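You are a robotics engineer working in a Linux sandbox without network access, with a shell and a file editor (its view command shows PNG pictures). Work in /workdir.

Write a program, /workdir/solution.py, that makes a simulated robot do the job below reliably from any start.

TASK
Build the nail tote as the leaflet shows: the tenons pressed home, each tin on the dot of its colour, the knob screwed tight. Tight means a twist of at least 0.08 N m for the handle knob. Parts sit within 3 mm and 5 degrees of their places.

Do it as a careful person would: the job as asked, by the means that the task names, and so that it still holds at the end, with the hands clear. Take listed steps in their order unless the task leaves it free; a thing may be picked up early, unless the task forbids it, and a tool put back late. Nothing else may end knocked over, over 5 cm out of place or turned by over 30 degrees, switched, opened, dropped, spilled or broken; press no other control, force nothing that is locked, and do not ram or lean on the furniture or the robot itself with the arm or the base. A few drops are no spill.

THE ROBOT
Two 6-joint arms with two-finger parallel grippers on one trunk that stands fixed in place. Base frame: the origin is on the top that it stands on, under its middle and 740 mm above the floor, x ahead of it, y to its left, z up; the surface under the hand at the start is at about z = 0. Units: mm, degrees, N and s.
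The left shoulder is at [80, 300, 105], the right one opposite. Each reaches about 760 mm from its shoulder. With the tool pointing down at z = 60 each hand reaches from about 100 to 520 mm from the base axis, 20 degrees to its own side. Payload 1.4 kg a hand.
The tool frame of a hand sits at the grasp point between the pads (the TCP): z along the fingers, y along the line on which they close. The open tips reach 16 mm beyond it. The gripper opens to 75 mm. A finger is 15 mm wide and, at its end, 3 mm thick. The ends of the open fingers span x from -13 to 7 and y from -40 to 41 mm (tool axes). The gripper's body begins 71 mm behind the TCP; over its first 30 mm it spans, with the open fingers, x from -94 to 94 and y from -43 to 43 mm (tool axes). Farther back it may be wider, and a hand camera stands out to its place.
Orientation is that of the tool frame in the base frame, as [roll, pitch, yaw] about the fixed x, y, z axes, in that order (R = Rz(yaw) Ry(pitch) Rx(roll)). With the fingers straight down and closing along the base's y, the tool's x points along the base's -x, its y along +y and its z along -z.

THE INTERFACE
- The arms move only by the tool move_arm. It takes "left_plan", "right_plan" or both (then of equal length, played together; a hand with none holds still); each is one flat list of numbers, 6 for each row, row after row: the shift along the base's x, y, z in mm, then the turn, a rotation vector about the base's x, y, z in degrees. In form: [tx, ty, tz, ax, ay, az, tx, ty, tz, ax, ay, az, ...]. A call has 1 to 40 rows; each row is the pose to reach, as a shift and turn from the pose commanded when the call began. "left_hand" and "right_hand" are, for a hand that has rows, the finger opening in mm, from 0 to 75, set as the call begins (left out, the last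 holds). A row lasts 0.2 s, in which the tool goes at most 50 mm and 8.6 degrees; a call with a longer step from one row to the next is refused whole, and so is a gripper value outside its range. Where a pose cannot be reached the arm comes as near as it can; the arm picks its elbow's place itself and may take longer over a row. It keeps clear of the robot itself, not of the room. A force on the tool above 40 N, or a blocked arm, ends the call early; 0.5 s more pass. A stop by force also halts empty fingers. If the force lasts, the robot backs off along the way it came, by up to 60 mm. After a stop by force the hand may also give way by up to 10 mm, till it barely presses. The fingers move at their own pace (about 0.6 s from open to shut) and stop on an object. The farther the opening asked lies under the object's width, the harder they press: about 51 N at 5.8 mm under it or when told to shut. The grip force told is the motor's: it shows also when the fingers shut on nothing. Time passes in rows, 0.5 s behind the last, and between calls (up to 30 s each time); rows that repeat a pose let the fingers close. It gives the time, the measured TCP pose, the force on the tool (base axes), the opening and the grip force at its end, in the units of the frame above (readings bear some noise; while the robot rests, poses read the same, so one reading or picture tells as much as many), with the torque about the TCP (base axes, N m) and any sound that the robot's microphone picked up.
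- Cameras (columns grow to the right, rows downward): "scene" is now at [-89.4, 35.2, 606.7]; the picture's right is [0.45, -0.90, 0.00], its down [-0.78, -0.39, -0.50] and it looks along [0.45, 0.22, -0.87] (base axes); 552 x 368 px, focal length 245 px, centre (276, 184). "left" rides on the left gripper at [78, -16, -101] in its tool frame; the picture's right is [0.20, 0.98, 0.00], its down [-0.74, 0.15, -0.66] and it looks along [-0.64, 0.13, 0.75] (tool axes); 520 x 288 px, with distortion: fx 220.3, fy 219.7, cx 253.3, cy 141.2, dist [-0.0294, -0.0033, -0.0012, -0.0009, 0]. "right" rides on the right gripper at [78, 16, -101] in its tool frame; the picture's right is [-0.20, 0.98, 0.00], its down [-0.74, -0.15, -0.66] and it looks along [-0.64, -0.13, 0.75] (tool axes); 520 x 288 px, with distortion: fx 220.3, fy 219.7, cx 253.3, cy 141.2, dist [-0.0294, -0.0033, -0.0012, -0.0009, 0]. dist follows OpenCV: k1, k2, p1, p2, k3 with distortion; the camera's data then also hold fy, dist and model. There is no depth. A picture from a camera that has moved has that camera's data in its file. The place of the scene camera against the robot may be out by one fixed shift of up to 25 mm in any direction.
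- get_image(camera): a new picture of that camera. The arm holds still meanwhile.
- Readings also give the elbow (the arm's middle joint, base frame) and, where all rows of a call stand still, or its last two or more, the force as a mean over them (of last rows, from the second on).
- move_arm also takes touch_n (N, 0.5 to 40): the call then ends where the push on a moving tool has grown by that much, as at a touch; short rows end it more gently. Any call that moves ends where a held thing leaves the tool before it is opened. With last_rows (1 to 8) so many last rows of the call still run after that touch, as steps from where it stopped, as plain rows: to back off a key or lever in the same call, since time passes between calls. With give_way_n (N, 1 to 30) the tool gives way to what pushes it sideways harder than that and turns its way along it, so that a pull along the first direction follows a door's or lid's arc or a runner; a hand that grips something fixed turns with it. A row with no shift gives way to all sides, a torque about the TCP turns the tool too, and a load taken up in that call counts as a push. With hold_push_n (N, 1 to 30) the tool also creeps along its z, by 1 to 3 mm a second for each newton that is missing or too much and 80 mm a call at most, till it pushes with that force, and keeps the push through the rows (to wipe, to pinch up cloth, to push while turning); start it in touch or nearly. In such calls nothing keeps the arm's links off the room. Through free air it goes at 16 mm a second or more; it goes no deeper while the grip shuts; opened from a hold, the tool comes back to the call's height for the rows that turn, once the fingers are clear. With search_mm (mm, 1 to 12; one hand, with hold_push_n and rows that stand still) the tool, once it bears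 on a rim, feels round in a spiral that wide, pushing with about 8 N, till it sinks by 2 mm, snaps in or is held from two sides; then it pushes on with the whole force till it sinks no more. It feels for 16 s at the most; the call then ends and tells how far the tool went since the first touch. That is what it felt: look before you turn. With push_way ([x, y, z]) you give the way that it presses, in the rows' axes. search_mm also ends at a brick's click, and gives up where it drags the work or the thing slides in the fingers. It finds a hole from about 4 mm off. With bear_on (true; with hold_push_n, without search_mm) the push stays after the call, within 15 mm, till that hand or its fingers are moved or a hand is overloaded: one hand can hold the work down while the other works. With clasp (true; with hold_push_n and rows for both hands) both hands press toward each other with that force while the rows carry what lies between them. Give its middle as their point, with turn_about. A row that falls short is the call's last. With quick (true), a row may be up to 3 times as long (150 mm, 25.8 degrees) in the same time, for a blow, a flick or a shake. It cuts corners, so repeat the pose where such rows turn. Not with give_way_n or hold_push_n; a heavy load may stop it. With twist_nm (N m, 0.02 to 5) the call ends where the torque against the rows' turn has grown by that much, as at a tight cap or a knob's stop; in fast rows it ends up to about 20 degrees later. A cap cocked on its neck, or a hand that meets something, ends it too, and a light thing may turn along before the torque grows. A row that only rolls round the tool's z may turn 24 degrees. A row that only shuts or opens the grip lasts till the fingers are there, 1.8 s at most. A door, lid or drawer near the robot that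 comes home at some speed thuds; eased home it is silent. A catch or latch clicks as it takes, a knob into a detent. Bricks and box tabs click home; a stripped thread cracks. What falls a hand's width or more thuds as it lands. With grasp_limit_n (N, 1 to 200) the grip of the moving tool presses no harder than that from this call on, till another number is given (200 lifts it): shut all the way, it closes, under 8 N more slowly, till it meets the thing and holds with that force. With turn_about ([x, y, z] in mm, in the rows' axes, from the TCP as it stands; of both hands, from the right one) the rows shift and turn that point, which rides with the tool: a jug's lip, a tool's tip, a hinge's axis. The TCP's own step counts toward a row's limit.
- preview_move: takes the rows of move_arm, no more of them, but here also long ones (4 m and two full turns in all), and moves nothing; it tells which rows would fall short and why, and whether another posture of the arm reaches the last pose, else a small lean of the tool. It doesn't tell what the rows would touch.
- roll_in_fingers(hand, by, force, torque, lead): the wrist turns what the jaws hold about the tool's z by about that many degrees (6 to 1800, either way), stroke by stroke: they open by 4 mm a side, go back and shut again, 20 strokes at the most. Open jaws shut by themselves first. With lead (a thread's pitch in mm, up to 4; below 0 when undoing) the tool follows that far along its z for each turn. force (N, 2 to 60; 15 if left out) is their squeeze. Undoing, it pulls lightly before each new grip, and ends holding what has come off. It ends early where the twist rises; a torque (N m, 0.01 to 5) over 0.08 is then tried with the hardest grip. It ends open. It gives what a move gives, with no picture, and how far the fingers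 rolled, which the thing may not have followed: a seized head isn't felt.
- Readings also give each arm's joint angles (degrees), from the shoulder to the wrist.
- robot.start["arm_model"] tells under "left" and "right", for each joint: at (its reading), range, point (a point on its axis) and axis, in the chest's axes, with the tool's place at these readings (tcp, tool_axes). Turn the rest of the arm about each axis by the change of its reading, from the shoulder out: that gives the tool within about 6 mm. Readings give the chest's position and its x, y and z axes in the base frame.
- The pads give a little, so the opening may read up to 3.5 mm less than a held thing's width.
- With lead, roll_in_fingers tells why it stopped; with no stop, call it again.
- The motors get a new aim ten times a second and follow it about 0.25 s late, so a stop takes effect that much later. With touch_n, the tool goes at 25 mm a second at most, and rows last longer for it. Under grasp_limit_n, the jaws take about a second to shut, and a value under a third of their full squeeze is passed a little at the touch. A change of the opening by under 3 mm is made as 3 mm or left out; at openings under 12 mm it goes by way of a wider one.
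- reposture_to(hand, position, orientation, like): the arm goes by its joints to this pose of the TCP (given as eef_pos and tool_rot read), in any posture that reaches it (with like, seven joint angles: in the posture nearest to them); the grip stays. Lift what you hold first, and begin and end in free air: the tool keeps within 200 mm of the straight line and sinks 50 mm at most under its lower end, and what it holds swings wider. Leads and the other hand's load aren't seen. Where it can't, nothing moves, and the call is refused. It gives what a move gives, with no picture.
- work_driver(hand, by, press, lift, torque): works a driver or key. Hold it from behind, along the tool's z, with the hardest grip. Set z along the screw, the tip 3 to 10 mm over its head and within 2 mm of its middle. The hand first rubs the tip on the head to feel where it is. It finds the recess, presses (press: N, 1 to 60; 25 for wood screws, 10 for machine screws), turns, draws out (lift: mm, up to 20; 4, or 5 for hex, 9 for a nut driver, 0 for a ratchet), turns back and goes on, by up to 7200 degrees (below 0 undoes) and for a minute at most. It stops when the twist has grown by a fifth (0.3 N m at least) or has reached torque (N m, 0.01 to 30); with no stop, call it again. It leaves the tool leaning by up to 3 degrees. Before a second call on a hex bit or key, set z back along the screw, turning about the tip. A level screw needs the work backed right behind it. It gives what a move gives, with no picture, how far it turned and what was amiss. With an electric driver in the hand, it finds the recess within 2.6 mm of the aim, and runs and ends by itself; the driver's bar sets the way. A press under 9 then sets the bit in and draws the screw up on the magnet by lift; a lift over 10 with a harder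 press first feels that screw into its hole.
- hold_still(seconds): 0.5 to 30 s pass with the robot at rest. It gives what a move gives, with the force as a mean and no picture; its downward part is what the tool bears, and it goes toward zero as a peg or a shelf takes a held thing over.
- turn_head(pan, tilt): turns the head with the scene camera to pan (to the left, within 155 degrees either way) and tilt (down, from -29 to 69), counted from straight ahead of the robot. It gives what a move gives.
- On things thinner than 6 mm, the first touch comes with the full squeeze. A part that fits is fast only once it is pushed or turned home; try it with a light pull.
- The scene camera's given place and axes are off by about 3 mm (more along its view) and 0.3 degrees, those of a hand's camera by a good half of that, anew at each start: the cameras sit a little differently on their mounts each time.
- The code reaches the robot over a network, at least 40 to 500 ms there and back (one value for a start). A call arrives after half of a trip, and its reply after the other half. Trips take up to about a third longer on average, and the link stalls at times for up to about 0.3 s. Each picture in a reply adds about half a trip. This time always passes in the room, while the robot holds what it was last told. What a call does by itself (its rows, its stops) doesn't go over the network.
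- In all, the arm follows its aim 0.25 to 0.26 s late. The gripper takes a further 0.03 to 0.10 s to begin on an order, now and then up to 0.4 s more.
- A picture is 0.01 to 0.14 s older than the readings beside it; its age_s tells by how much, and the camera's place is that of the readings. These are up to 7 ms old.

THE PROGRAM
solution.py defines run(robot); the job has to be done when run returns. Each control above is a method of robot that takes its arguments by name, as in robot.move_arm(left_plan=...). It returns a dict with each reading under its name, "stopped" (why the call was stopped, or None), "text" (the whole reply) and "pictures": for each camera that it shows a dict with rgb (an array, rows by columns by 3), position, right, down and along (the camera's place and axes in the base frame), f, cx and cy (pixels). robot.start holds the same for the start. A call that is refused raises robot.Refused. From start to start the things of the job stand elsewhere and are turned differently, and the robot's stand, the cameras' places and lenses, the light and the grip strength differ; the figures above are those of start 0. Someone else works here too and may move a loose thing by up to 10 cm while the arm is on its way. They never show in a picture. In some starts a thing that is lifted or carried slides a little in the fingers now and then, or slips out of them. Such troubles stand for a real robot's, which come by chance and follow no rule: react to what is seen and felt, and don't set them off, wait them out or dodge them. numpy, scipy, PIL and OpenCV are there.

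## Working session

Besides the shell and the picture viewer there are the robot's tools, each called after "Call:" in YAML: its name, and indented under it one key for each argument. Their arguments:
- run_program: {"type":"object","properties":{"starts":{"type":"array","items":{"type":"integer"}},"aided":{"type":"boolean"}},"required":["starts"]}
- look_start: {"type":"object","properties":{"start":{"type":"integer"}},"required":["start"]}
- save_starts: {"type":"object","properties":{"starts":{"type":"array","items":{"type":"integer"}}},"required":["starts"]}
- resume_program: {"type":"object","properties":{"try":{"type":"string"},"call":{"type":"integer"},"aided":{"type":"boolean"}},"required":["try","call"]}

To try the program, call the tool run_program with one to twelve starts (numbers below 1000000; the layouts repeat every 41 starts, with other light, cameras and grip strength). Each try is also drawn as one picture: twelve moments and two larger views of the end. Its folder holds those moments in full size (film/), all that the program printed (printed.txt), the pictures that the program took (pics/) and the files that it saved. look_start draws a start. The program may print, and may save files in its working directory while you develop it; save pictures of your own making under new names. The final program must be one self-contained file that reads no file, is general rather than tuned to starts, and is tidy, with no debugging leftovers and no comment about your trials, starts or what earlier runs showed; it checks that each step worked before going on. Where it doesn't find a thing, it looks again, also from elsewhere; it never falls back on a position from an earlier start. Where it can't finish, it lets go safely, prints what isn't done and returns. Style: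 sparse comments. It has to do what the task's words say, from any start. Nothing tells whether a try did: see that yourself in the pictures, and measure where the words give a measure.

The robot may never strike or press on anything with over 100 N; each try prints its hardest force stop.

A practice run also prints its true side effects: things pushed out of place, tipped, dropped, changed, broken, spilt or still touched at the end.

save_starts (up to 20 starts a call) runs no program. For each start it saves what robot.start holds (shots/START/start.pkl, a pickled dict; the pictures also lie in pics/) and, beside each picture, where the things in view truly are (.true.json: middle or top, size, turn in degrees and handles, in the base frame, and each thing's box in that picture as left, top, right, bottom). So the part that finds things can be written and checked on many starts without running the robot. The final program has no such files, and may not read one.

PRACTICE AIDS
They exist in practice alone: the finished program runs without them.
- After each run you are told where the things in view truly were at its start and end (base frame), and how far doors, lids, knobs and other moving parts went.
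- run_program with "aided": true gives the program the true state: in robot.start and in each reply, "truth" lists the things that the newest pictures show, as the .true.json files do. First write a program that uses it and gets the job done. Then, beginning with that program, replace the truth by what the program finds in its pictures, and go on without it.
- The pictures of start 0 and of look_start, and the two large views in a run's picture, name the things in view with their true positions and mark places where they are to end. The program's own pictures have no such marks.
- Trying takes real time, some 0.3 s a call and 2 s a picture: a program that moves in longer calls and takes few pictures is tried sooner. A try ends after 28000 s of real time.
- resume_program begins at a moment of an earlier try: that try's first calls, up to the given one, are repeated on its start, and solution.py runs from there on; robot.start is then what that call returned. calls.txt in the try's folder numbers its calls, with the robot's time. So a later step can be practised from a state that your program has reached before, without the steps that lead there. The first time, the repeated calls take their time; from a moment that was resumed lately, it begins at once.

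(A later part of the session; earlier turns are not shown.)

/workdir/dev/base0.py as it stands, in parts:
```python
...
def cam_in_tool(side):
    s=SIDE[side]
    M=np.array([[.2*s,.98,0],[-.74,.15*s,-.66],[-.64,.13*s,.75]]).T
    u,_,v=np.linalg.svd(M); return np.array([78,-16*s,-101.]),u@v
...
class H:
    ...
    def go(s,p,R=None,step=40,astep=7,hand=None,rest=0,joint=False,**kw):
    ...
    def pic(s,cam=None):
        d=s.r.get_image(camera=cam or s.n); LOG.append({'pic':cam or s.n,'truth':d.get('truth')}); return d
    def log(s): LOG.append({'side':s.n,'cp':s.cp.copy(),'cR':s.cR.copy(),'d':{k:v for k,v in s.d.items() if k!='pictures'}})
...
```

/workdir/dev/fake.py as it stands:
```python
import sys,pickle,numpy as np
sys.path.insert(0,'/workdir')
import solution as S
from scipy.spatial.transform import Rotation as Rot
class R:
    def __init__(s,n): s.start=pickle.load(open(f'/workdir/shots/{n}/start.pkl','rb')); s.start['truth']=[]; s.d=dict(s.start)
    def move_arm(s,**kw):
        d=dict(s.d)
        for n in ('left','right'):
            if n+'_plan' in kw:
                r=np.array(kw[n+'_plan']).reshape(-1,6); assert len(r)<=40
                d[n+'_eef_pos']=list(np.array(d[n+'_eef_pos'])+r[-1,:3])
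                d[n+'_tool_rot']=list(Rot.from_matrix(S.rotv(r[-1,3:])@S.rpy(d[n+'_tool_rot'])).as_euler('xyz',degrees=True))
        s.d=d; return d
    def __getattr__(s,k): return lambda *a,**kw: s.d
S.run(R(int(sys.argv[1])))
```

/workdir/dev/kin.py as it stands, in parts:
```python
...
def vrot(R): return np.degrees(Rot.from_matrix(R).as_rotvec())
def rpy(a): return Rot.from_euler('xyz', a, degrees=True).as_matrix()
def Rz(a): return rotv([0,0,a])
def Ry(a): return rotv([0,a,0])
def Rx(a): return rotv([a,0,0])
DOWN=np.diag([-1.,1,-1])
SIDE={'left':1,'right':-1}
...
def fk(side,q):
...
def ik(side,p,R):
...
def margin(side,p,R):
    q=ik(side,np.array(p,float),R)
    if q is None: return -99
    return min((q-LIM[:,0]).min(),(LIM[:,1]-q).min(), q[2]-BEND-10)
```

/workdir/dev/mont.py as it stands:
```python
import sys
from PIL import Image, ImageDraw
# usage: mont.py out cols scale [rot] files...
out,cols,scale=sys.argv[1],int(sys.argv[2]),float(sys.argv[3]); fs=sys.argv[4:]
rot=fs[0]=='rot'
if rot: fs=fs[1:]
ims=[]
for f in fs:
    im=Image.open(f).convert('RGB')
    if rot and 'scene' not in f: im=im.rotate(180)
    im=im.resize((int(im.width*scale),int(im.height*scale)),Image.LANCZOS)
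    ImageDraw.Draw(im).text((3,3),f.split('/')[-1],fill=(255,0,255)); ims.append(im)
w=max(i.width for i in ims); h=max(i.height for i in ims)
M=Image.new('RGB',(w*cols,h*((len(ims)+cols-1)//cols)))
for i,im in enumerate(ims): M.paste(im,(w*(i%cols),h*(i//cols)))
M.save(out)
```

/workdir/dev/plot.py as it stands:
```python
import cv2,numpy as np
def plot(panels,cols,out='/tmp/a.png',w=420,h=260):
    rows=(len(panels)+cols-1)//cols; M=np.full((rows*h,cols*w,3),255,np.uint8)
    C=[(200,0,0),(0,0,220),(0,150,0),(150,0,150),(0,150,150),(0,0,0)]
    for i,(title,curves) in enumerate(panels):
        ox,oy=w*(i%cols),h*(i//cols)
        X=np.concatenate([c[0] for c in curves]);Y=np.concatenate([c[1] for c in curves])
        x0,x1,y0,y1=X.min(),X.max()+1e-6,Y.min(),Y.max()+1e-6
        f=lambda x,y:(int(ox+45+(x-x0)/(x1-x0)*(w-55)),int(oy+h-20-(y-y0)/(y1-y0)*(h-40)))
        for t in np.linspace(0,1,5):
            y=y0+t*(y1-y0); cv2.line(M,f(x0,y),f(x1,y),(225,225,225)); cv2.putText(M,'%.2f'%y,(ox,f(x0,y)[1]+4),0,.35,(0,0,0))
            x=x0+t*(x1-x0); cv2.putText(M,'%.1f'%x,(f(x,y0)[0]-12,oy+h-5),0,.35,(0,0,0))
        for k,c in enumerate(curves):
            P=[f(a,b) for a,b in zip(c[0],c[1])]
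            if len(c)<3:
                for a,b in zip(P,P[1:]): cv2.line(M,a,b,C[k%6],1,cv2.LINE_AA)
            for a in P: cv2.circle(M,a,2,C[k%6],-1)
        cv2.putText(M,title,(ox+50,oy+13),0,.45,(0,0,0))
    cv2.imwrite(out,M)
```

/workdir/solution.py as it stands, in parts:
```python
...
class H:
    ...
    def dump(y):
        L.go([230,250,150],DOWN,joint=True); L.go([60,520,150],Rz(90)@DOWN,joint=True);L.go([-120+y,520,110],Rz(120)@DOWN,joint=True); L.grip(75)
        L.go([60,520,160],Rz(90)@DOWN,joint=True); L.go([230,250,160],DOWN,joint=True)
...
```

View /tmp/a.png

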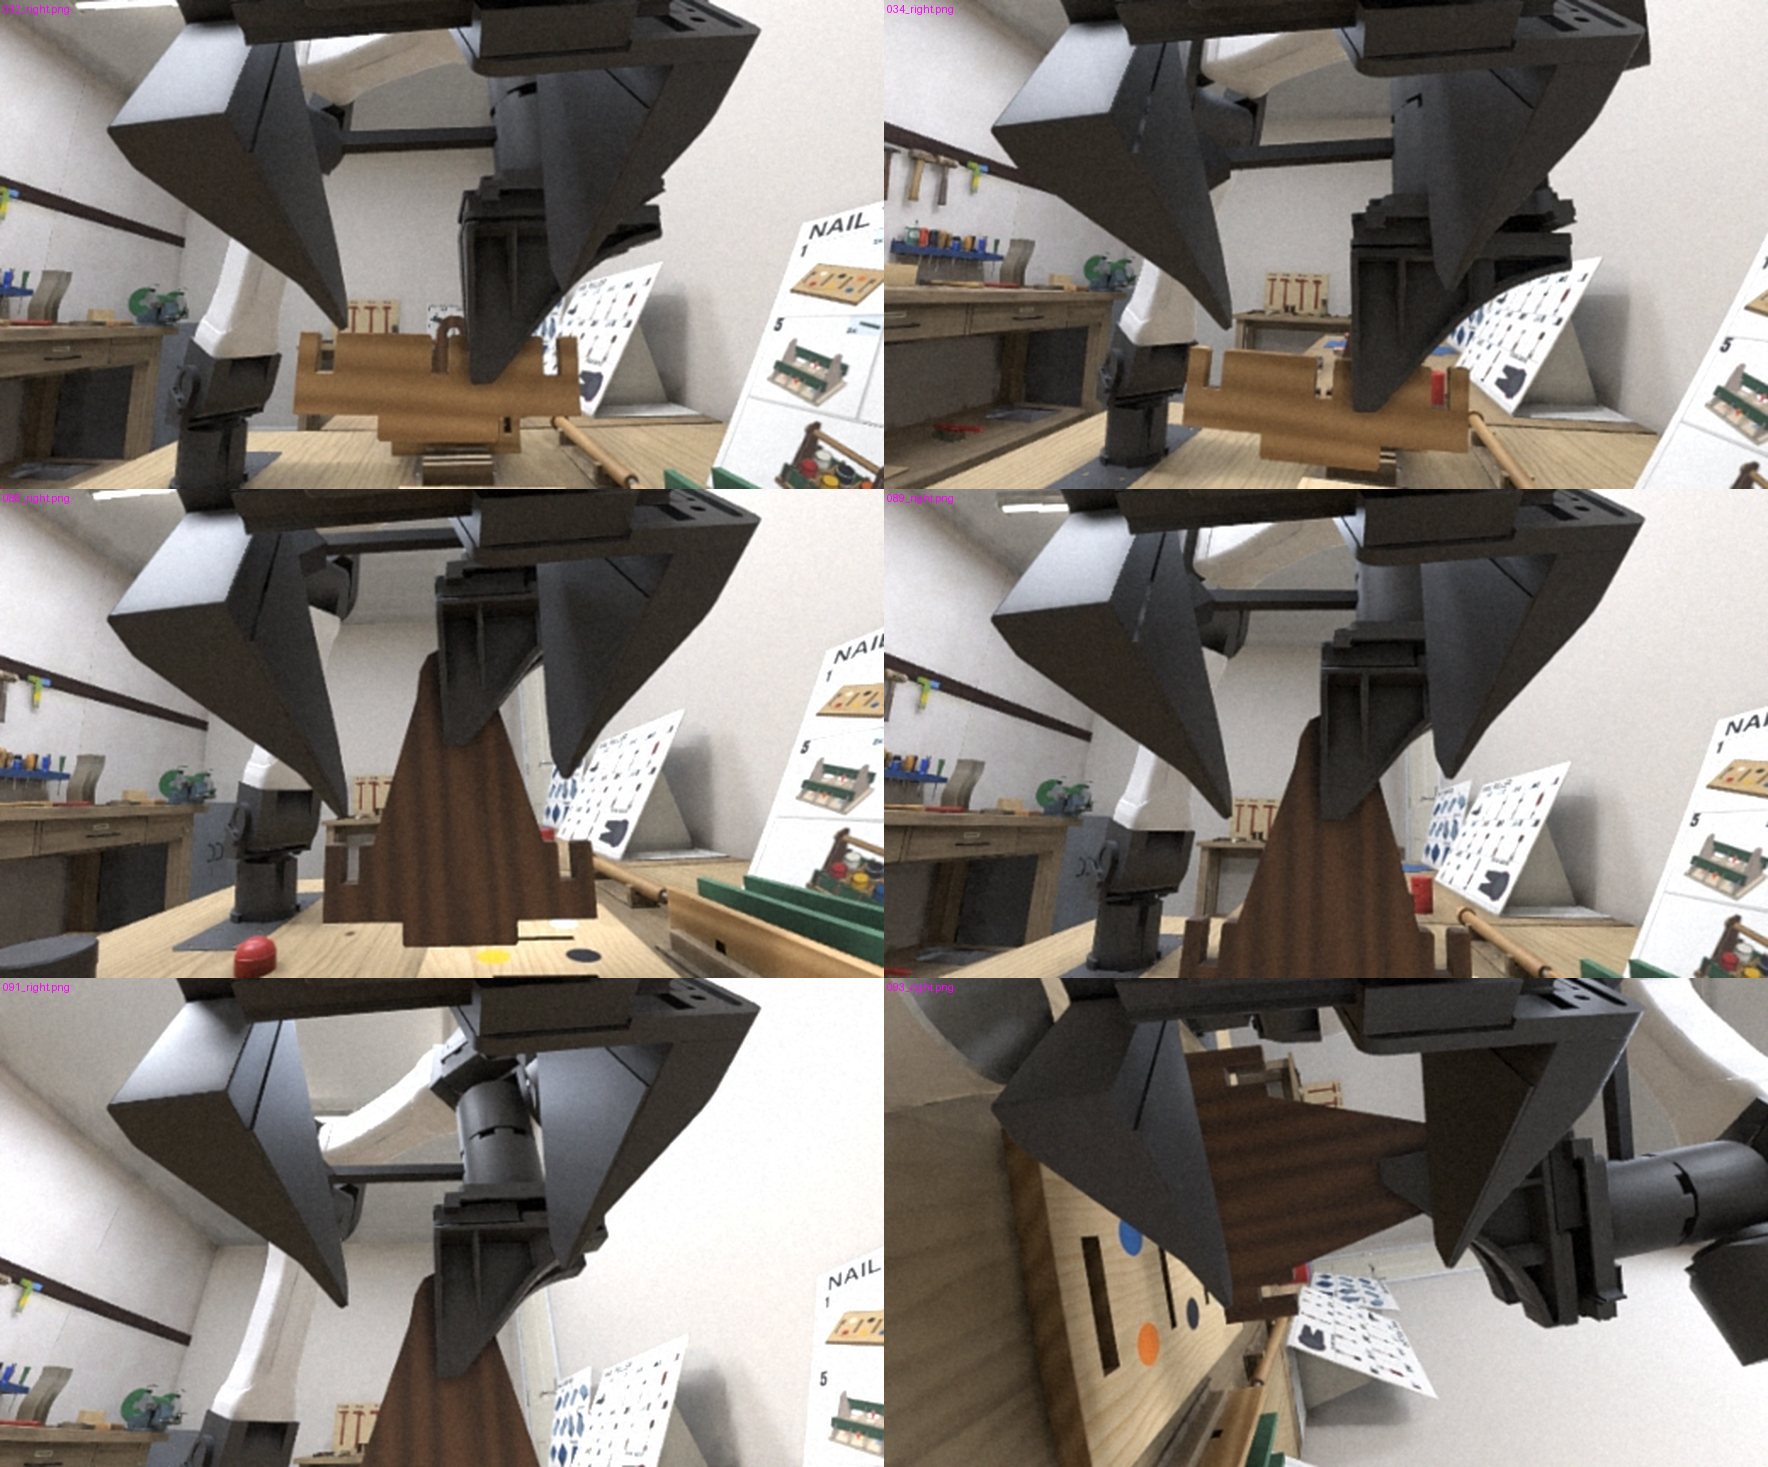

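View /tmp/b.png

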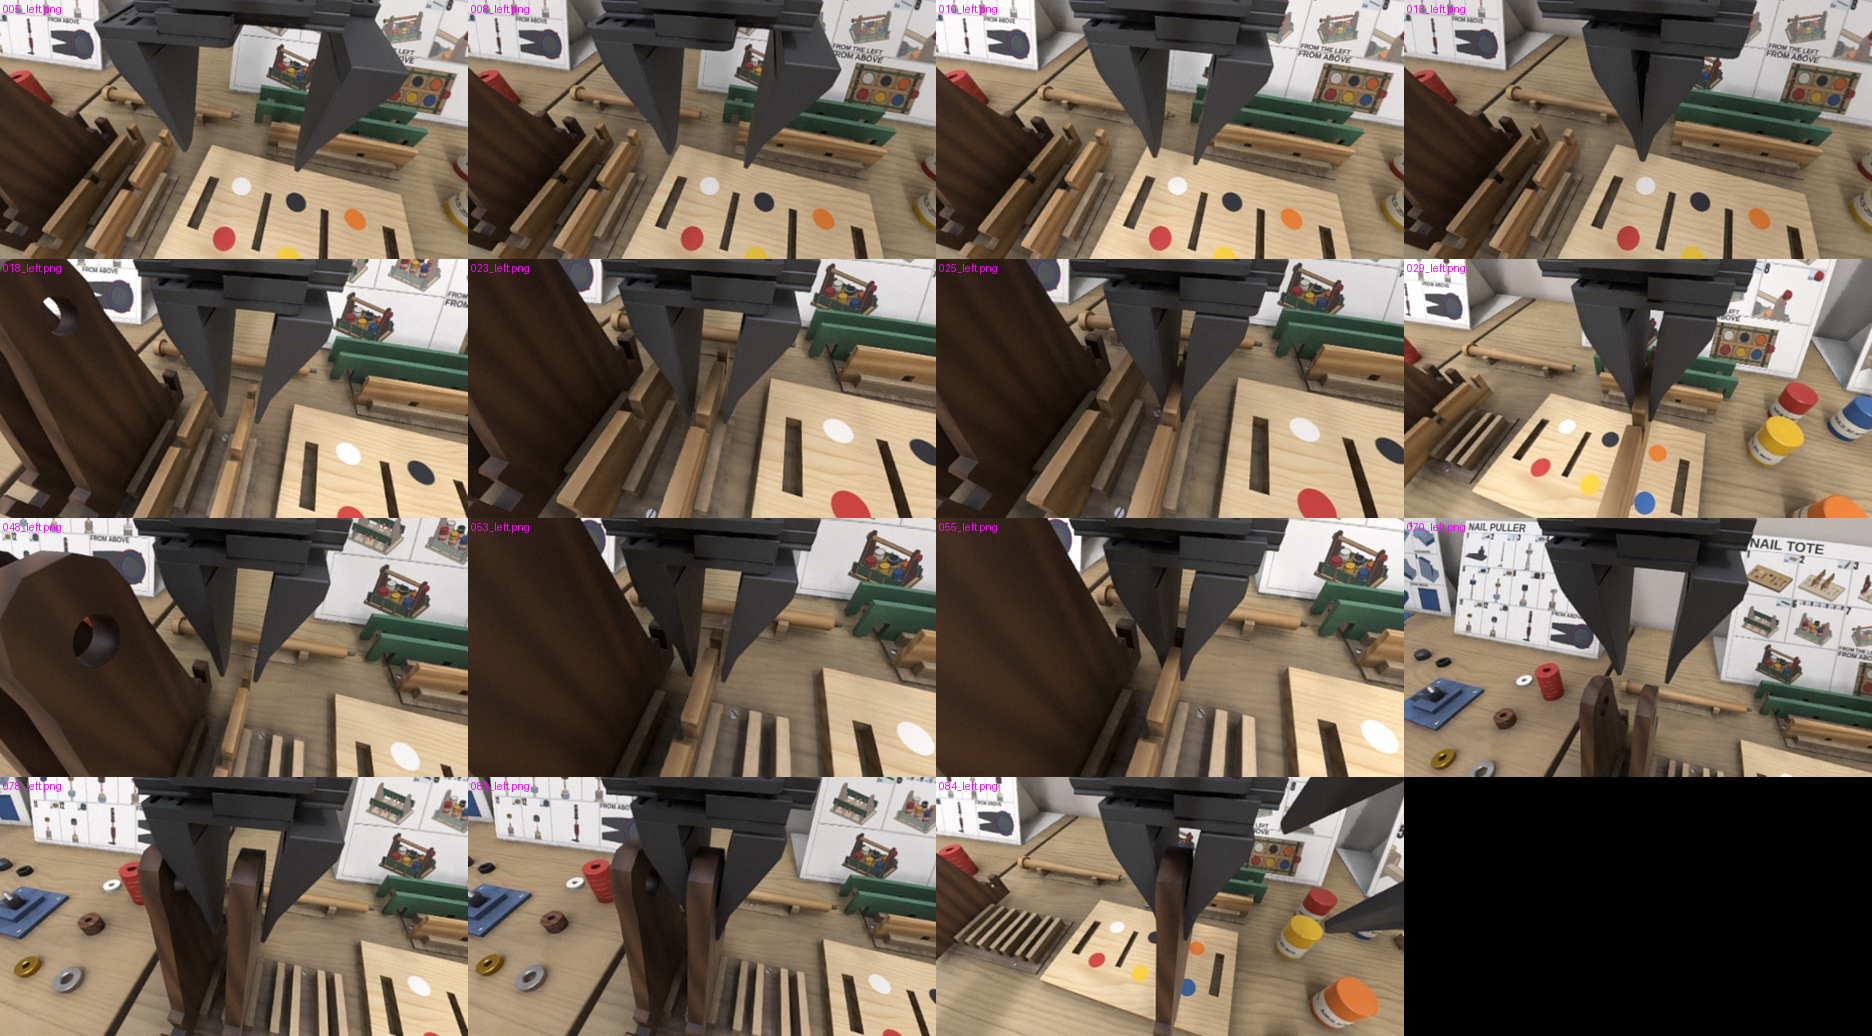

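```bash
cd /workdir/dev
cat > vis0.py <<'EOF'
import cv2, json, numpy as np
from kin import *
def pose(R=np.eye(3),p=(0,0,0)):
    T=np.eye(4); T[:3,:3]=R; T[:3,3]=p; return T
def inv(T): return pose(T[:3,:3].T,-T[:3,:3].T@T[:3,3])
def nudge(x): return pose(cv2.Rodrigues(np.radians(np.asarray(x[3:6],float)))[0],x[:3])
def apply(T,P): return np.asarray(P,float)@T[:3,:3].T+T[:3,3]
class View:
    def __init__(s,pic):
        s.rgb=pic['rgb']; s.h,s.w=s.rgb.shape[:2]
        u,_,v=np.linalg.svd(np.array([pic['right'],pic['down'],pic['along']],float).T)
        s.T=pose(u@v,pic['position'])
        s.f=np.array([pic['f'],pic.get('fy',pic['f'])]); s.c=np.array([pic['cx'],pic['cy']]); s.dist=np.array(pic.get('dist',np.zeros(5)),float)
        s.img=s.rgb.astype(np.float32); s.free=np.ones((s.h,s.w),np.uint8)
    def px(s,P):
        z=np.maximum(P[...,2],1.0); x,y=P[...,0]/z,P[...,1]/z
        k1,k2,p1,p2,_=s.dist; r=np.minimum(x*x+y*y,2.6); g=1+r*(k1+r*k2)
        return np.stack([x*g+2*p1*x*y+p2*(r+2*x*x),y*g+p1*(r+2*y*y)+2*p2*x*y],-1)*s.f+s.c+OFF
    def at(s,uv,img=None):
        uv=uv.astype(np.float32); sh=uv.shape[:-1]; uv=uv.reshape(sh[0],-1,2)
        o=cv2.remap(s.img if img is None else img,uv[...,0],uv[...,1],cv2.INTER_LINEAR,borderMode=cv2.BORDER_REPLICATE)
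        return o.reshape(sh+o.shape[2:])
OFF=-0.5
def load(f):
    d=json.load(open(f.replace('.png','.json'))); d['rgb']=cv2.imread(f)[...,::-1].copy(); return View(d)
def rectify(v,T,u0,u1,w0,w1,k=5):
    U,W=np.meshgrid(np.arange(u0,u1,1/k),np.arange(w1,w0,-1/k))
    uv=v.px(apply(T,np.stack([U,W,0*U],-1))).astype(np.float32)
    im=cv2.remap(v.rgb,uv[...,0],uv[...,1],cv2.INTER_CUBIC)
    for u in range(int(np.ceil(u0/10))*10,int(u1),10):
        for w in range(int(np.ceil(w0/10))*10,int(w1),10):
            cv2.circle(im,(int((u-u0)*k),int((w1-w)*k)),2 if (u and w) else 3,(0,255,255),-1)
    return im
def line(a,b,step):
    a,b=np.array(a,float),np.array(b,float); L=np.linalg.norm(b-a); n=step if isinstance(step,int) else max(1,int(L/step))
    return a+np.outer((np.arange(n)+1)/(n+1),b-a),np.tile((b-a)/L,(n,1))
def ring(c,r,n):
    a=np.arange(n)*2*np.pi/n
    return np.array(c)+r*np.stack([np.cos(a),np.sin(a),0*a],1),np.stack([-np.sin(a),np.cos(a),0*a],1)
def join(L): return np.concatenate([l[0] for l in L]),np.concatenate([l[1] for l in L])
def edges(v,uv,n,reach):
    s=np.arange(-reach-1,reach+1.01,.5); t=np.stack([-n[:,1],n[:,0]],1)
    prof=sum(v.at(uv[:,None]+n[:,None]*s[:,None]+k*t[:,None]) for k in (-1,0,1))/3
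    g=np.linalg.norm(prof[:,2:]-prof[:,:-2],axis=2); s=s[1:-1]
    a,b,c=g[:,:-2],g[:,1:-1],g[:,2:]
    pk=(b>a)&(b>=c)&(b>8)
    return s[1:-1]+.25*(a-c)/np.minimum(a-2*b+c,-1e-6)*pk, np.where(pk,b,0)
def refine(views,fn,x,sig,reaches=(8,4,2,1.5)):
    x=np.array(x,float); x0=x.copy(); sig=np.array(sig,float)
    for reach in reaches:
        data=[]
        for v,(P,D) in zip(views,fn(x)):
            uv=v.px(P); t=v.px(P+D*.1)-uv; t/=np.linalg.norm(t,axis=1)[:,None]+1e-9; n=np.stack([-t[:,1],t[:,0]],1)
            ok=(uv[:,0]>2)&(uv[:,0]<v.w-3)&(uv[:,1]>2)&(uv[:,1]<v.h-3)&(v.at(uv[:,None],v.free)[:,0]>0)
            o,g=edges(v,uv,n,reach+1); data.append((uv,n,o,g*ok[:,None]))
        def off(x): return [((v.px(P)-d[0])*d[1]).sum(1) for v,(P,_),d in zip(views,fn(x),data)]
        for it in range(4):
            cur=off(x); tg=[];w=[]; sg=reach/2.5
            for c,(uv,n,o,g) in zip(cur,data):
                sc=np.minimum(g,60)/(1+((o-c[:,None])/sg)**2)**2; j=sc.argmax(1); i=np.arange(len(j))
                tg.append(o[i,j]); w.append(sc[i,j]/60)
            c=np.concatenate(cur); tg=np.concatenate(tg); w=np.concatenate(w)*4
            J=np.stack([(np.concatenate(off(x+np.eye(len(x))[k]*.01))-c)/.01 for k in range(len(x))],1)
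            H=J.T@(J*w[:,None])+np.diag(sig**-2)
            x+=np.linalg.solve(H,J.T@(w*(tg-c))-(x-x0)/sig**2)
    return x,np.sqrt(np.diag(np.linalg.inv(H))),np.sqrt((w*(tg-c)**2).sum()/w.sum())
def draw(v,P,k=3,im=None,col=(0,255,0)):
    if im is None: im=cv2.resize(v.rgb,None,fx=k,fy=k,interpolation=cv2.INTER_CUBIC)
    for u in v.px(P):
        if 0<=u[0]<v.w and 0<=u[1]<v.h: cv2.circle(im,(int((u[0]+.5)*k),int((u[1]+.5)*k)),1,col,-1)
    return im
def save(ims,cols=2,out='/tmp/a.png'):
    w=max(i.shape[1] for i in ims); h=max(i.shape[0] for i in ims); M=np.zeros((h*((len(ims)+cols-1)//cols),w*cols,3),np.uint8)
    for k,i in enumerate(ims): M[h*(k//cols):h*(k//cols)+i.shape[0],w*(k%cols):w*(k%cols)+i.shape[1]]=i
    cv2.imwrite(out,M[...,::-1])
EOF
cat > cad1.py <<'EOF'
from vis0 import *
np.set_printoptions(precision=2,suppress=True,linewidth=200)
fs=['../runs/005_start1/pics/%03d_left.png'%i for i in (4,7,9,13)]+['../runs/007_start1/pics/%03d_left.png'%i for i in (13,29,84)]
V=[load(f) for f in fs]
for v in V:
    g=cv2.GaussianBlur(v.img,(0,0),1.5); m=((g.max(2)-g.min(2)<14)&(g.max(2)<110)).astype(np.uint8)
    n,l=cv2.connectedComponents(cv2.morphologyEx(m,cv2.MORPH_OPEN,np.ones((3,3)))); m=np.isin(l,[k for k in set(l[-1]) if k]).astype(np.uint8)
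    v.free=1-cv2.dilate(m,np.ones((11,11)))
F=pose(Rz(-94),[322,139,14])
def model(c):
    dx,dy,r,s1,w1,s2,w2,l1,l2=c; L=[]
    for x in (-dx,0,dx):
        for y in (-dy,dy): L.append(ring([x,y,0],r,20))
    def rect(x,a,b,n,m):
        C=[[x-a,-b,0],[x+a,-b,0],[x+a,b,0],[x-a,b,0]]
        return [line(C[i],C[(i+1)%4],(n,m)[i%2]) for i in range(4)]
    for s in (-1,1): L+=rect(s*s1,w1/2,l1/2,3,12)+rect(s*s2,w2/2,l2/2,3,12)
    return join(L+rect(0,118,75,40,25))
c0=[62,31,10,31,8.6,96,12.6,61,61]
X=[]
def fn1(v,c,x):
    P,D=model(c); T=nudge(x)@inv(v.T)@F; return apply(T,P),D@T[:3,:3].T
for v in V:
    best=None
    for dx in (-3,0,3):
      for dy in (-3,0,3):
        x,s,r=refine([v],lambda x:[fn1(v,c0,x)],[0,0,0,dx,dy,0],[20]*6,(12,8,4,2))
        P,D=fn1(v,c0,x); sc=(1/s).sum()
        if best is None or sc>best[0]: best=(sc,x,r)
    print(best); X.append(best[1])
x,s,r=refine(V,lambda x:[fn1(v,x[:9],x[9+6*i:15+6*i]) for i,v in enumerate(V)],np.concatenate([c0]+X),[20]*(9+6*len(V)),(4,3,2,1.5,1))
print(x[:9],s[:9],r); print(x[9:].reshape(-1,6))
save([draw(V[i],fn1(V[i],x[:9],x[9+6*i:15+6*i])[0],2)[:330] for i in (1,2,3,5)])
EOF
python3 cad1.py
```

```text
(np.float64(45.17287834186507), array([-2.27,  7.59, -0.75,  2.4 ,  0.98,  2.17]), np.float64(0.31643245521118246))
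(np.float64(61.02734703137329), array([1.93, 9.38, 1.92, 2.85, 0.27, 2.36]), np.float64(0.34965251984728796))
(np.float64(51.28163075851846), array([1.98, 9.33, 2.95, 2.48, 0.88, 2.99]), np.float64(0.32438570048108206))
(np.float64(19.859272209115304), array([-4.86, -0.62,  4.55, -0.51,  1.62,  3.19]), np.float64(0.3133392782048984))
(np.float64(37.66873082517787), array([ 1.89,  9.39,  2.84,  3.15, -0.06,  2.23]), np.float64(0.30612843718053445))
(np.float64(38.799592338971735), array([ 1.82, 10.81,  4.95,  2.71,  1.12,  2.62]), np.float64(0.3192123553753196))
(np.float64(37.15235358180181), array([ 4.03, 10.6 ,  4.31,  2.46,  0.64,  2.61]), np.float64(0.2981065024751108))
[62.75 29.1  10.97 31.11  8.02 96.32 11.96 60.23 60.11] [0.04 0.03 0.02 0.03 0.06 0.05 0.07 0.13 0.15] 0.10861690770464799
[[-2.58  7.74 -0.73  2.44  1.06  2.13]
 [ 2.14  8.62  1.75  2.6   0.22  2.33]
 [ 2.47  8.76  2.84  2.31  0.79  2.92]
 [-6.1  -0.36  3.89 -0.46  1.88  3.29]
 [ 1.46  8.67  2.43  2.97  0.06  2.18]
 [ 3.46  9.74  4.19  2.44  0.82  2.55]
 [ 4.23  9.81  4.3   2.29  0.6   2.57]]
```

View /tmp/a.png

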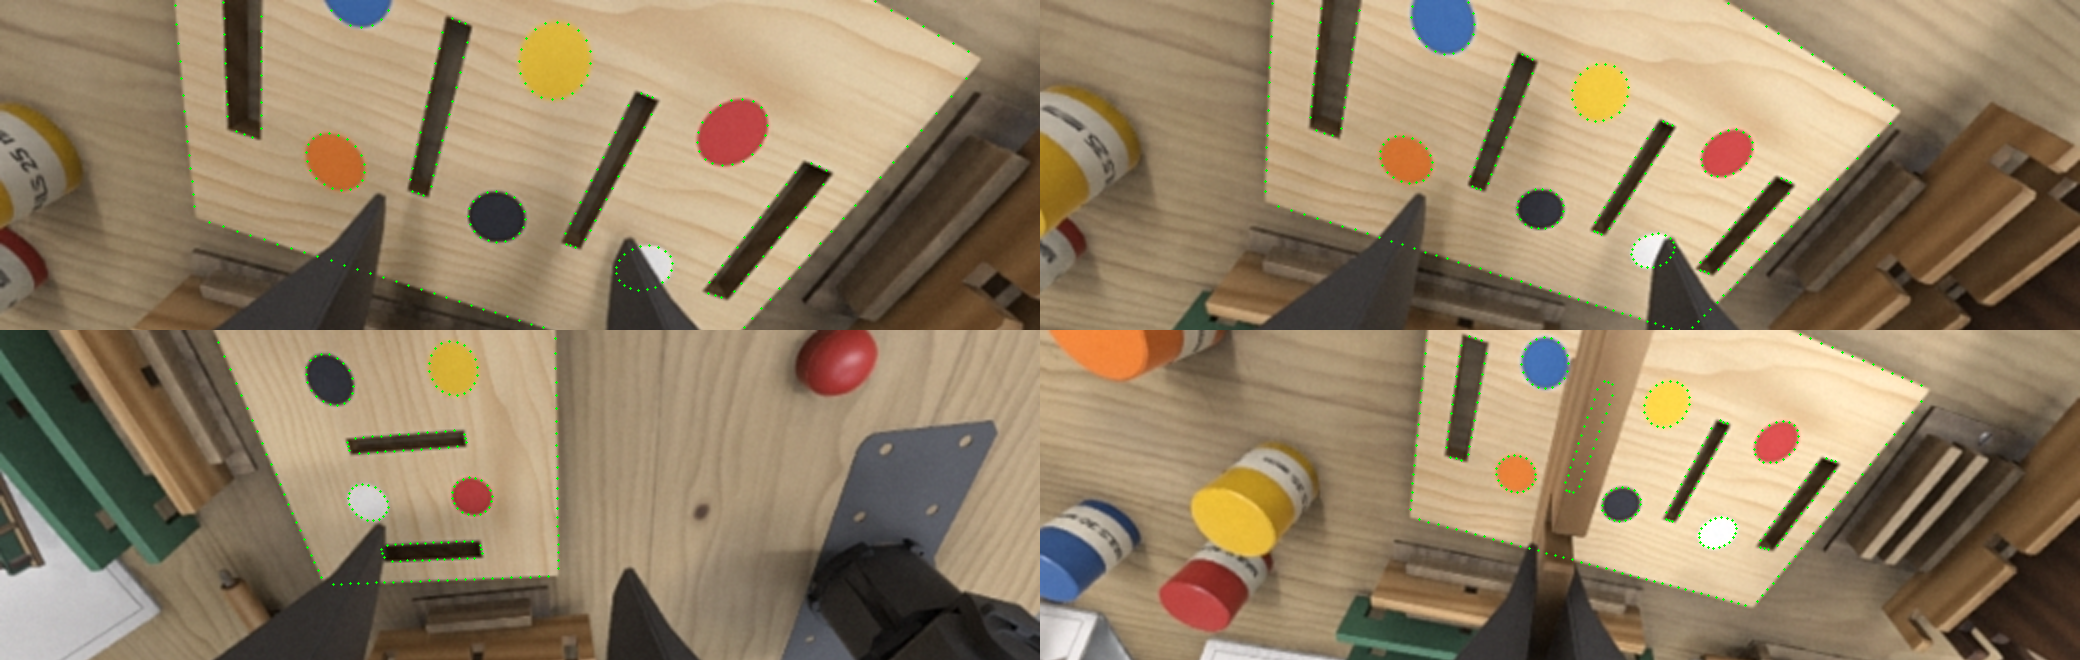

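```bash
cd /workdir/dev; cat > cad2.py <<'EOF'
from vis0 import *
np.set_printoptions(precision=2,suppress=True,linewidth=200)
def pnp(v,P,uv):
    K=np.array([[v.f[0],0,v.c[0]-.5],[0,v.f[1],v.c[1]-.5],[0,0,1]])
    ok,r,t=cv2.solvePnP(np.array(P,float),np.array(uv,float),K,v.dist,flags=cv2.SOLVEPNP_SQPNP); return pose(cv2.Rodrigues(r)[0],t.ravel())
def un(x,y,ox,oy): return [519.5-(x-ox)/1.7,287.5-(y-oy)/1.7]
def poly(C,n=4): 
    return join([line(list(C[i])+[0],list(C[(i+1)%len(C)])+[0],max(2,int(np.hypot(*(np.array(C0[i])-C0[(i+1)%len(C)]))/2.5))) for i in range(len(C))])
def sym(h): return h+[(-a,b) for a,b in h[::-1]]
def cross(c):
    t,td,n0,nd,n1,n2=c
    return sym([(t,-td),(t,0),(72,0),(72,40),(n2,40),(n2,nd),(n1,nd),(n1,40),(n0,40),(n0,nd)])
def end(c):
    t,td,nd,n1,n2,s,a,b,a2,b2=c
    return sym([(t,-td),(t,0),(72,0),(72,40),(n2,40),(n2,nd),(n1,nd),(n1,40),(s,40),(a,b),(a2,b2),(10,154)])
ims=[]
for f,shape,c0,P,uv in (('034_right',cross,[30,12,4,20,56,64],[[-72,0,0],[72,0,0],[72,40,0],[-72,40,0]],[un(1183,422,884,0),un(1467,452,884,0),un(1468,370,884,0),un(1190,347,884,0)]),
   ('086_right',end,[30,12,20,56,64,44,22,120,20,140],[[-72,0,0],[72,0,0],[72,40,0],[-72,40,0],[-30,-12,0],[30,-12,0]],[un(323,922,0,489),un(597,918,0,489),un(592,842,0,489),un(326,845,0,489),un(404,947,0,489),un(517,945,0,489)])):
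    v=load('../runs/007_start1/pics/%s.png'%f); T=pnp(v,P,uv); C0=shape(c0); k=len(c0)
    def fn(x):
        P,D=poly(shape(x[:k])); M=T@nudge(x[k:]); return [(apply(M,P),D@M[:3,:3].T)]
    x,s,r=refine([v],fn,c0+[0]*6,[5]*(k+6),(3,2,1.5,1)); print(x,s,r)
    ims.append(rectify(v,T@nudge(x[k:]),-80,80,-20,60 if shape is cross else 160,5))
    print(T@nudge(x[k:]))
save(ims)
EOF
python3 cad2.py
```

```text
[30.36 12.3   4.04 20.13 53.53 62.7   1.11 -0.8   0.89 -1.54  2.17 -0.49] [0.24 0.19 0.16 0.25 0.19 0.22 0.1  0.13 0.35 0.68 0.35 0.16] 0.15785075867736018
[[ -1.    -0.07   0.06   8.47]
 [ -0.06   0.99   0.11 -95.71]
 [ -0.07   0.11  -0.99 185.97]
 [  0.     0.     0.     1.  ]]
[ 30.09  12.32  19.51  53.52  63.16  45.9   22.29 120.73  20.   139.11  -0.18  -0.14   0.77  -0.01  -0.59   0.42] [0.18 0.16 0.29 0.14 0.58 0.17 0.67 2.33 0.5  1.56 0.07 0.12 0.37 0.82 0.22 0.06] 0.12224603093836767
[[ -1.     0.02   0.    -3.47]
 [  0.02   0.99   0.15 -96.3 ]
 [  0.     0.15  -0.99 194.65]
 [  0.     0.     0.     1.  ]]
```

View /tmp/a.png

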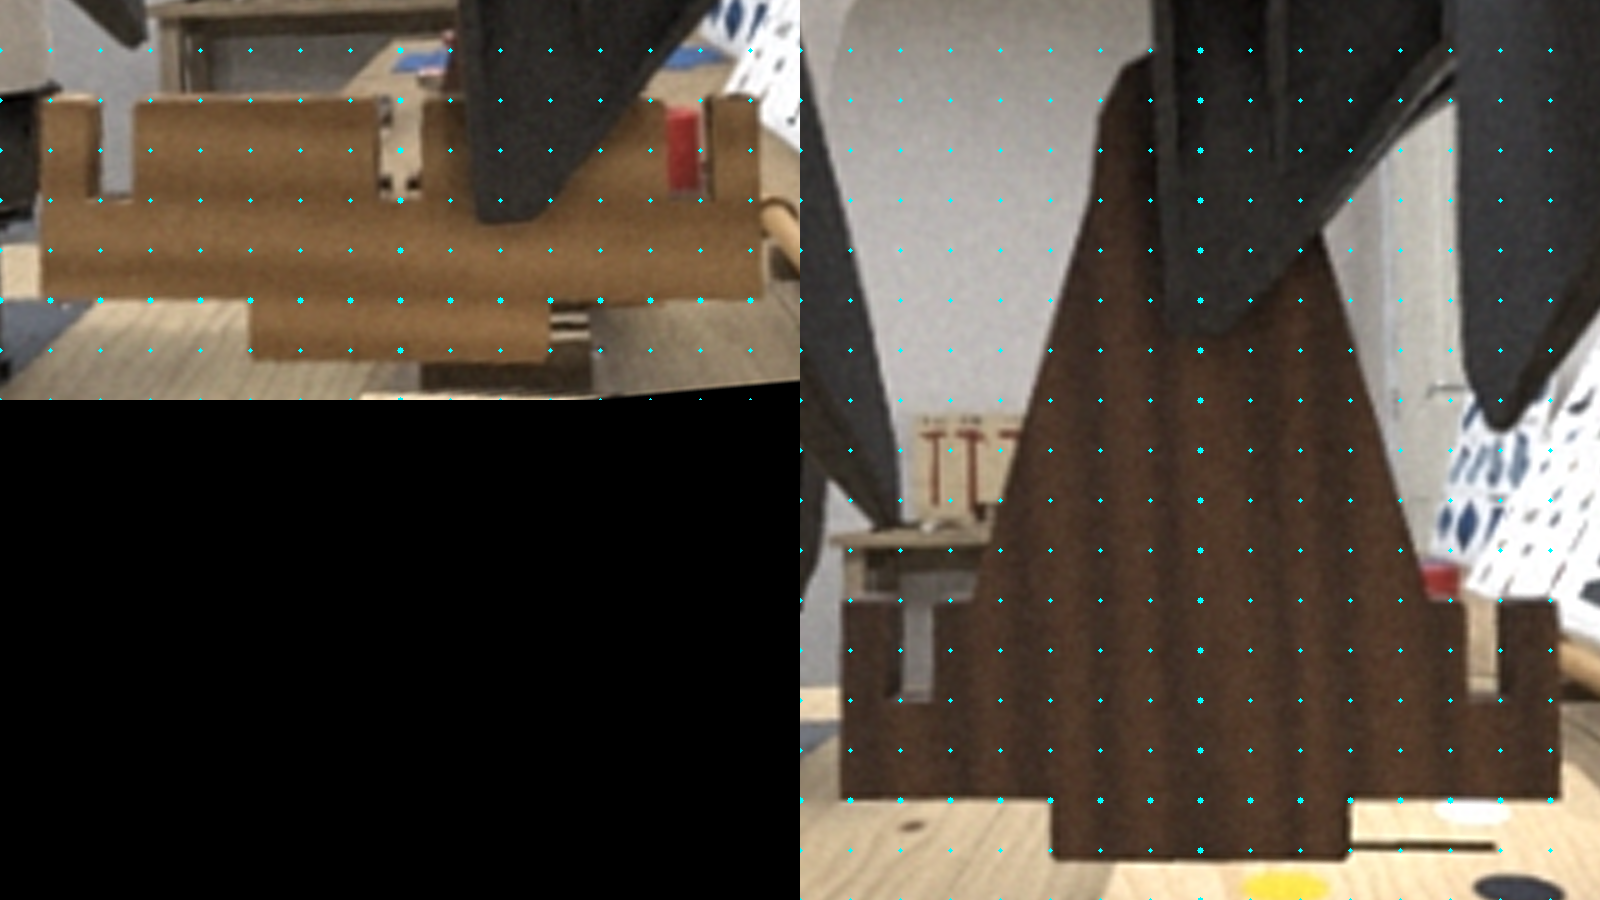

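```bash
cd /workdir/dev
cat > k1.py <<'EOF'
from kin import *
import pickle
np.set_printoptions(precision=2,suppress=True,linewidth=200)
def jac(side,q):
    p,R,_=fk(side,q); J=np.zeros((6,6))
    for j in range(6):
        p2,R2,_=fk(side,q+np.eye(6)[j]*.01); J[:3,j]=(p2-p)/np.radians(.01)/1000; J[3:,j]=vrot(R2@R.T)/.01
    return J
L=[l for l in pickle.load(open('../runs/007_start1/log.pkl','rb')) if 'cp' in l]
E=[];Tq=[]
for l in L:
    d=l['d']; q=ik('left',np.array(d['left_eef_pos']),rpy(d['left_tool_rot'])); qc=ik('left',l['cp'],l['cR'])
    E.append(qc-q); Tq.append(jac('left',q).T@np.r_[d['left_ft_force'],d['left_ft_torque']])
E=np.array(E);Tq=np.array(Tq)
from plot import plot
plot([('j%d'%(j+1),[(E[:,j],Tq[:,j],0)]) for j in range(6)],3,h=200)
for j in range(6):
    c=np.polyfit(E[:,j],Tq[:,j],1); print(j+1,'K Nm/rad',c[0]*57.3,'off',c[1],'res',np.std(np.polyval(c,E[:,j])-Tq[:,j]))
EOF
python3 k1.py
cat > ex5.py <<'EOF'
def run(robot):
    L=H(robot,'left'); R=H(robot,'right')
    import io,contextlib
    F=[t for t in robot.start['truth'] if t['name']=='tote floor'][0]; c=np.array(F['centre'])
    rng=np.random.default_rng(1); out=[]
    for A in (L,R):
      with contextlib.redirect_stdout(io.StringIO()):
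        s=SIDE[A.n]
        A.go([397,293*s,140]); A.go([330,200*s if s<0 else 150,140]); n=0
        while n<14:
            RR=Ry(rng.uniform(-35,5))@Rx(rng.uniform(-30,20)*s)@Rz(rng.uniform(-100,40)*s)@DOWN
            cc,M=cam_in_tool(A.n); ray=RR@M@np.array([rng.uniform(-.3,.3),-.35,1]); ray/=np.linalg.norm(ray)
            p=c-ray*rng.uniform(170,290)-RR@cc
            if p[2]<100 or p[1]>190 or margin(A.n,p,RR)<5: continue
            A.go(p,RR,joint=True); d=A.pic(); n+=1
            out.append((A.n,{k:v for k,v in A.d.items() if k not in('pictures','truth')},d['pictures'][A.n],d['truth'],A.cp,A.cR))
        A.go([330,150*s,140],DOWN,joint=True); A.go([397,293*s,140],DOWN)
    pickle.dump(out,open('cal.pkl','wb'))
EOF
cat kin.py base0.py ex5.py > ../solution.py
```

```text
1 K Nm/rad -13.663645731299074 off 0.0033606042633289946 res 0.14254097560443488
2 K Nm/rad 4.845346141013865 off 0.2775399015456793 res 0.3515592789666641
3 K Nm/rad -39.64039538530218 off -0.0016160988538678706 res 0.5177684377663613
4 K Nm/rad 5.160079392896595 off 0.07267571471515334 res 0.534575717588093
5 K Nm/rad -2.5486524896790783 off 0.04574594620907124 res 0.10984775021005307
6 K Nm/rad -3.4043348860842886 off -0.016119702759608213 res 0.041787662417545564
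```

Call:
run_program:
  starts: [3,10]
  aided: true

```text
start 3: the program ran to its end; ended at 82 s after 64 calls; force stops 0; side effects: none; picture: runs/008_start3/film.png
truly, at the start (base frame, mm): tote floor middle [260.0, 70.0, 7.0], turned -90.0 degrees; long divider middle [385.0, 40.0, 24.0], turned -90.0 degrees; tote side middle [425.0, 40.0, 24.0], turned -90.0 degrees; tote side middle [465.0, 40.0, 24.0], turned -90.0 degrees; red nail tin middle [400.0, -234.0, 29.0], turned 117.0 degrees; yellow nail tin middle [264.0, -120.0, 29.0], turned 79.0 degrees; blue nail tin middle [329.0, -109.0, 29.0], turned -79.0 degrees; white nail tin middle [126.0, -45.0, 29.0], turned -54.0 degrees; black nail tin middle [329.0, -195.0, 29.0], turned 174.0 degrees; orange nail tin middle [171.0, -226.0, 29.0], turned -164.0 degrees; handle rod middle [409.0, 290.0, 22.0], turned 0.0 degrees; cross divider middle [260.0, 247.0, 30.0], turned -90.0 degrees; cross divider middle [260.0, 289.0, 30.0], turned -90.0 degrees; tote end middle [260.0, 331.0, 87.0], turned -90.0 degrees; tote end middle [260.0, 373.0, 87.0], turned -90.0 degrees; handle knob middle [134.0, 156.0, 11.0], turned -103.0 degrees
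truly, at the end (base frame, mm): tote floor middle [260.0, 70.0, 7.0], turned -90.0 degrees; long divider middle [385.0, 40.0, 24.0], turned -90.0 degrees; tote side middle [425.0, 40.0, 24.0], turned -90.0 degrees; tote side middle [465.0, 40.0, 24.0], turned -90.0 degrees; red nail tin middle [400.0, -234.0, 29.0], turned 117.0 degrees; yellow nail tin middle [264.0, -120.0, 29.0], turned 79.0 degrees; blue nail tin middle [329.0, -109.0, 29.0], turned -79.0 degrees; white nail tin middle [126.0, -45.0, 29.0], turned -54.0 degrees; black nail tin middle [329.0, -195.0, 29.0], turned 174.0 degrees; orange nail tin middle [171.0, -226.0, 29.0], turned -164.0 degrees; handle rod middle [409.0, 290.0, 22.0], turned 0.0 degrees; cross divider middle [260.0, 247.0, 30.0], turned -90.0 degrees; cross divider middle [260.0, 289.0, 30.0], turned -90.0 degrees; tote end middle [260.0, 331.0, 87.0], turned -90.0 degrees; tote end middle [260.0, 373.0, 87.0], turned -90.0 degrees; handle knob middle [134.0, 156.0, 11.0], turned -103.0 degrees

start 10: the program ran to its end; ended at 95 s after 64 calls; force stops 0; side effects: none; picture: runs/008_start10/film.png
truly, at the start (base frame, mm): tote floor middle [249.0, 142.0, 7.0], turned -85.0 degrees; long divider middle [385.0, 90.0, 24.0], turned -90.0 degrees; tote side middle [425.0, 90.0, 24.0], turned -90.0 degrees; tote side middle [465.0, 90.0, 24.0], turned -90.0 degrees; red nail tin middle [258.0, -47.0, 29.0], turned 125.0 degrees; yellow nail tin middle [244.0, -268.0, 29.0], turned -3.0 degrees; blue nail tin middle [92.0, -52.0, 29.0], turned 73.0 degrees; white nail tin middle [65.0, 86.0, 29.0], turned 152.0 degrees; black nail tin middle [185.0, -103.0, 29.0], turned 152.0 degrees; orange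 nail tin middle [507.0, -154.0, 29.0], turned 71.0 degrees; handle rod middle [409.0, 340.0, 22.0], turned 0.0 degrees; cross divider middle [260.0, 297.0, 30.0], turned -90.0 degrees; cross divider middle [260.0, 339.0, 30.0], turned -90.0 degrees; tote end middle [260.0, 381.0, 87.0], turned -90.0 degrees; tote end middle [260.0, 423.0, 87.0], turned -90.0 degrees; handle knob middle [108.0, 155.0, 11.0], turned 28.0 degrees
truly, at the end (base frame, mm): tote floor middle [249.0, 142.0, 7.0], turned -85.0 degrees; long divider middle [385.0, 90.0, 24.0], turned -90.0 degrees; tote side middle [425.0, 90.0, 24.0], turned -90.0 degrees; tote side middle [465.0, 90.0, 24.0], turned -90.0 degrees; red nail tin middle [258.0, -47.0, 29.0], turned 125.0 degrees; yellow nail tin middle [244.0, -268.0, 29.0], turned -3.0 degrees; blue nail tin middle [92.0, -52.0, 29.0], turned 73.0 degrees; white nail tin middle [65.0, 86.0, 29.0], turned 152.0 degrees; black nail tin middle [185.0, -103.0, 29.0], turned 152.0 degrees; orange nail tin middle [507.0, -154.0, 29.0], turned 71.0 degrees; handle rod middle [409.0, 340.0, 22.0], turned 0.0 degrees; cross divider middle [260.0, 297.0, 30.0], turned -90.0 degrees; cross divider middle [260.0, 339.0, 30.0], turned -90.0 degrees; tote end middle [260.0, 381.0, 87.0], turned -90.0 degrees; tote end middle [260.0, 423.0, 87.0], turned -90.0 degrees; handle knob middle [108.0, 155.0, 11.0], turned 28.0 degrees
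```

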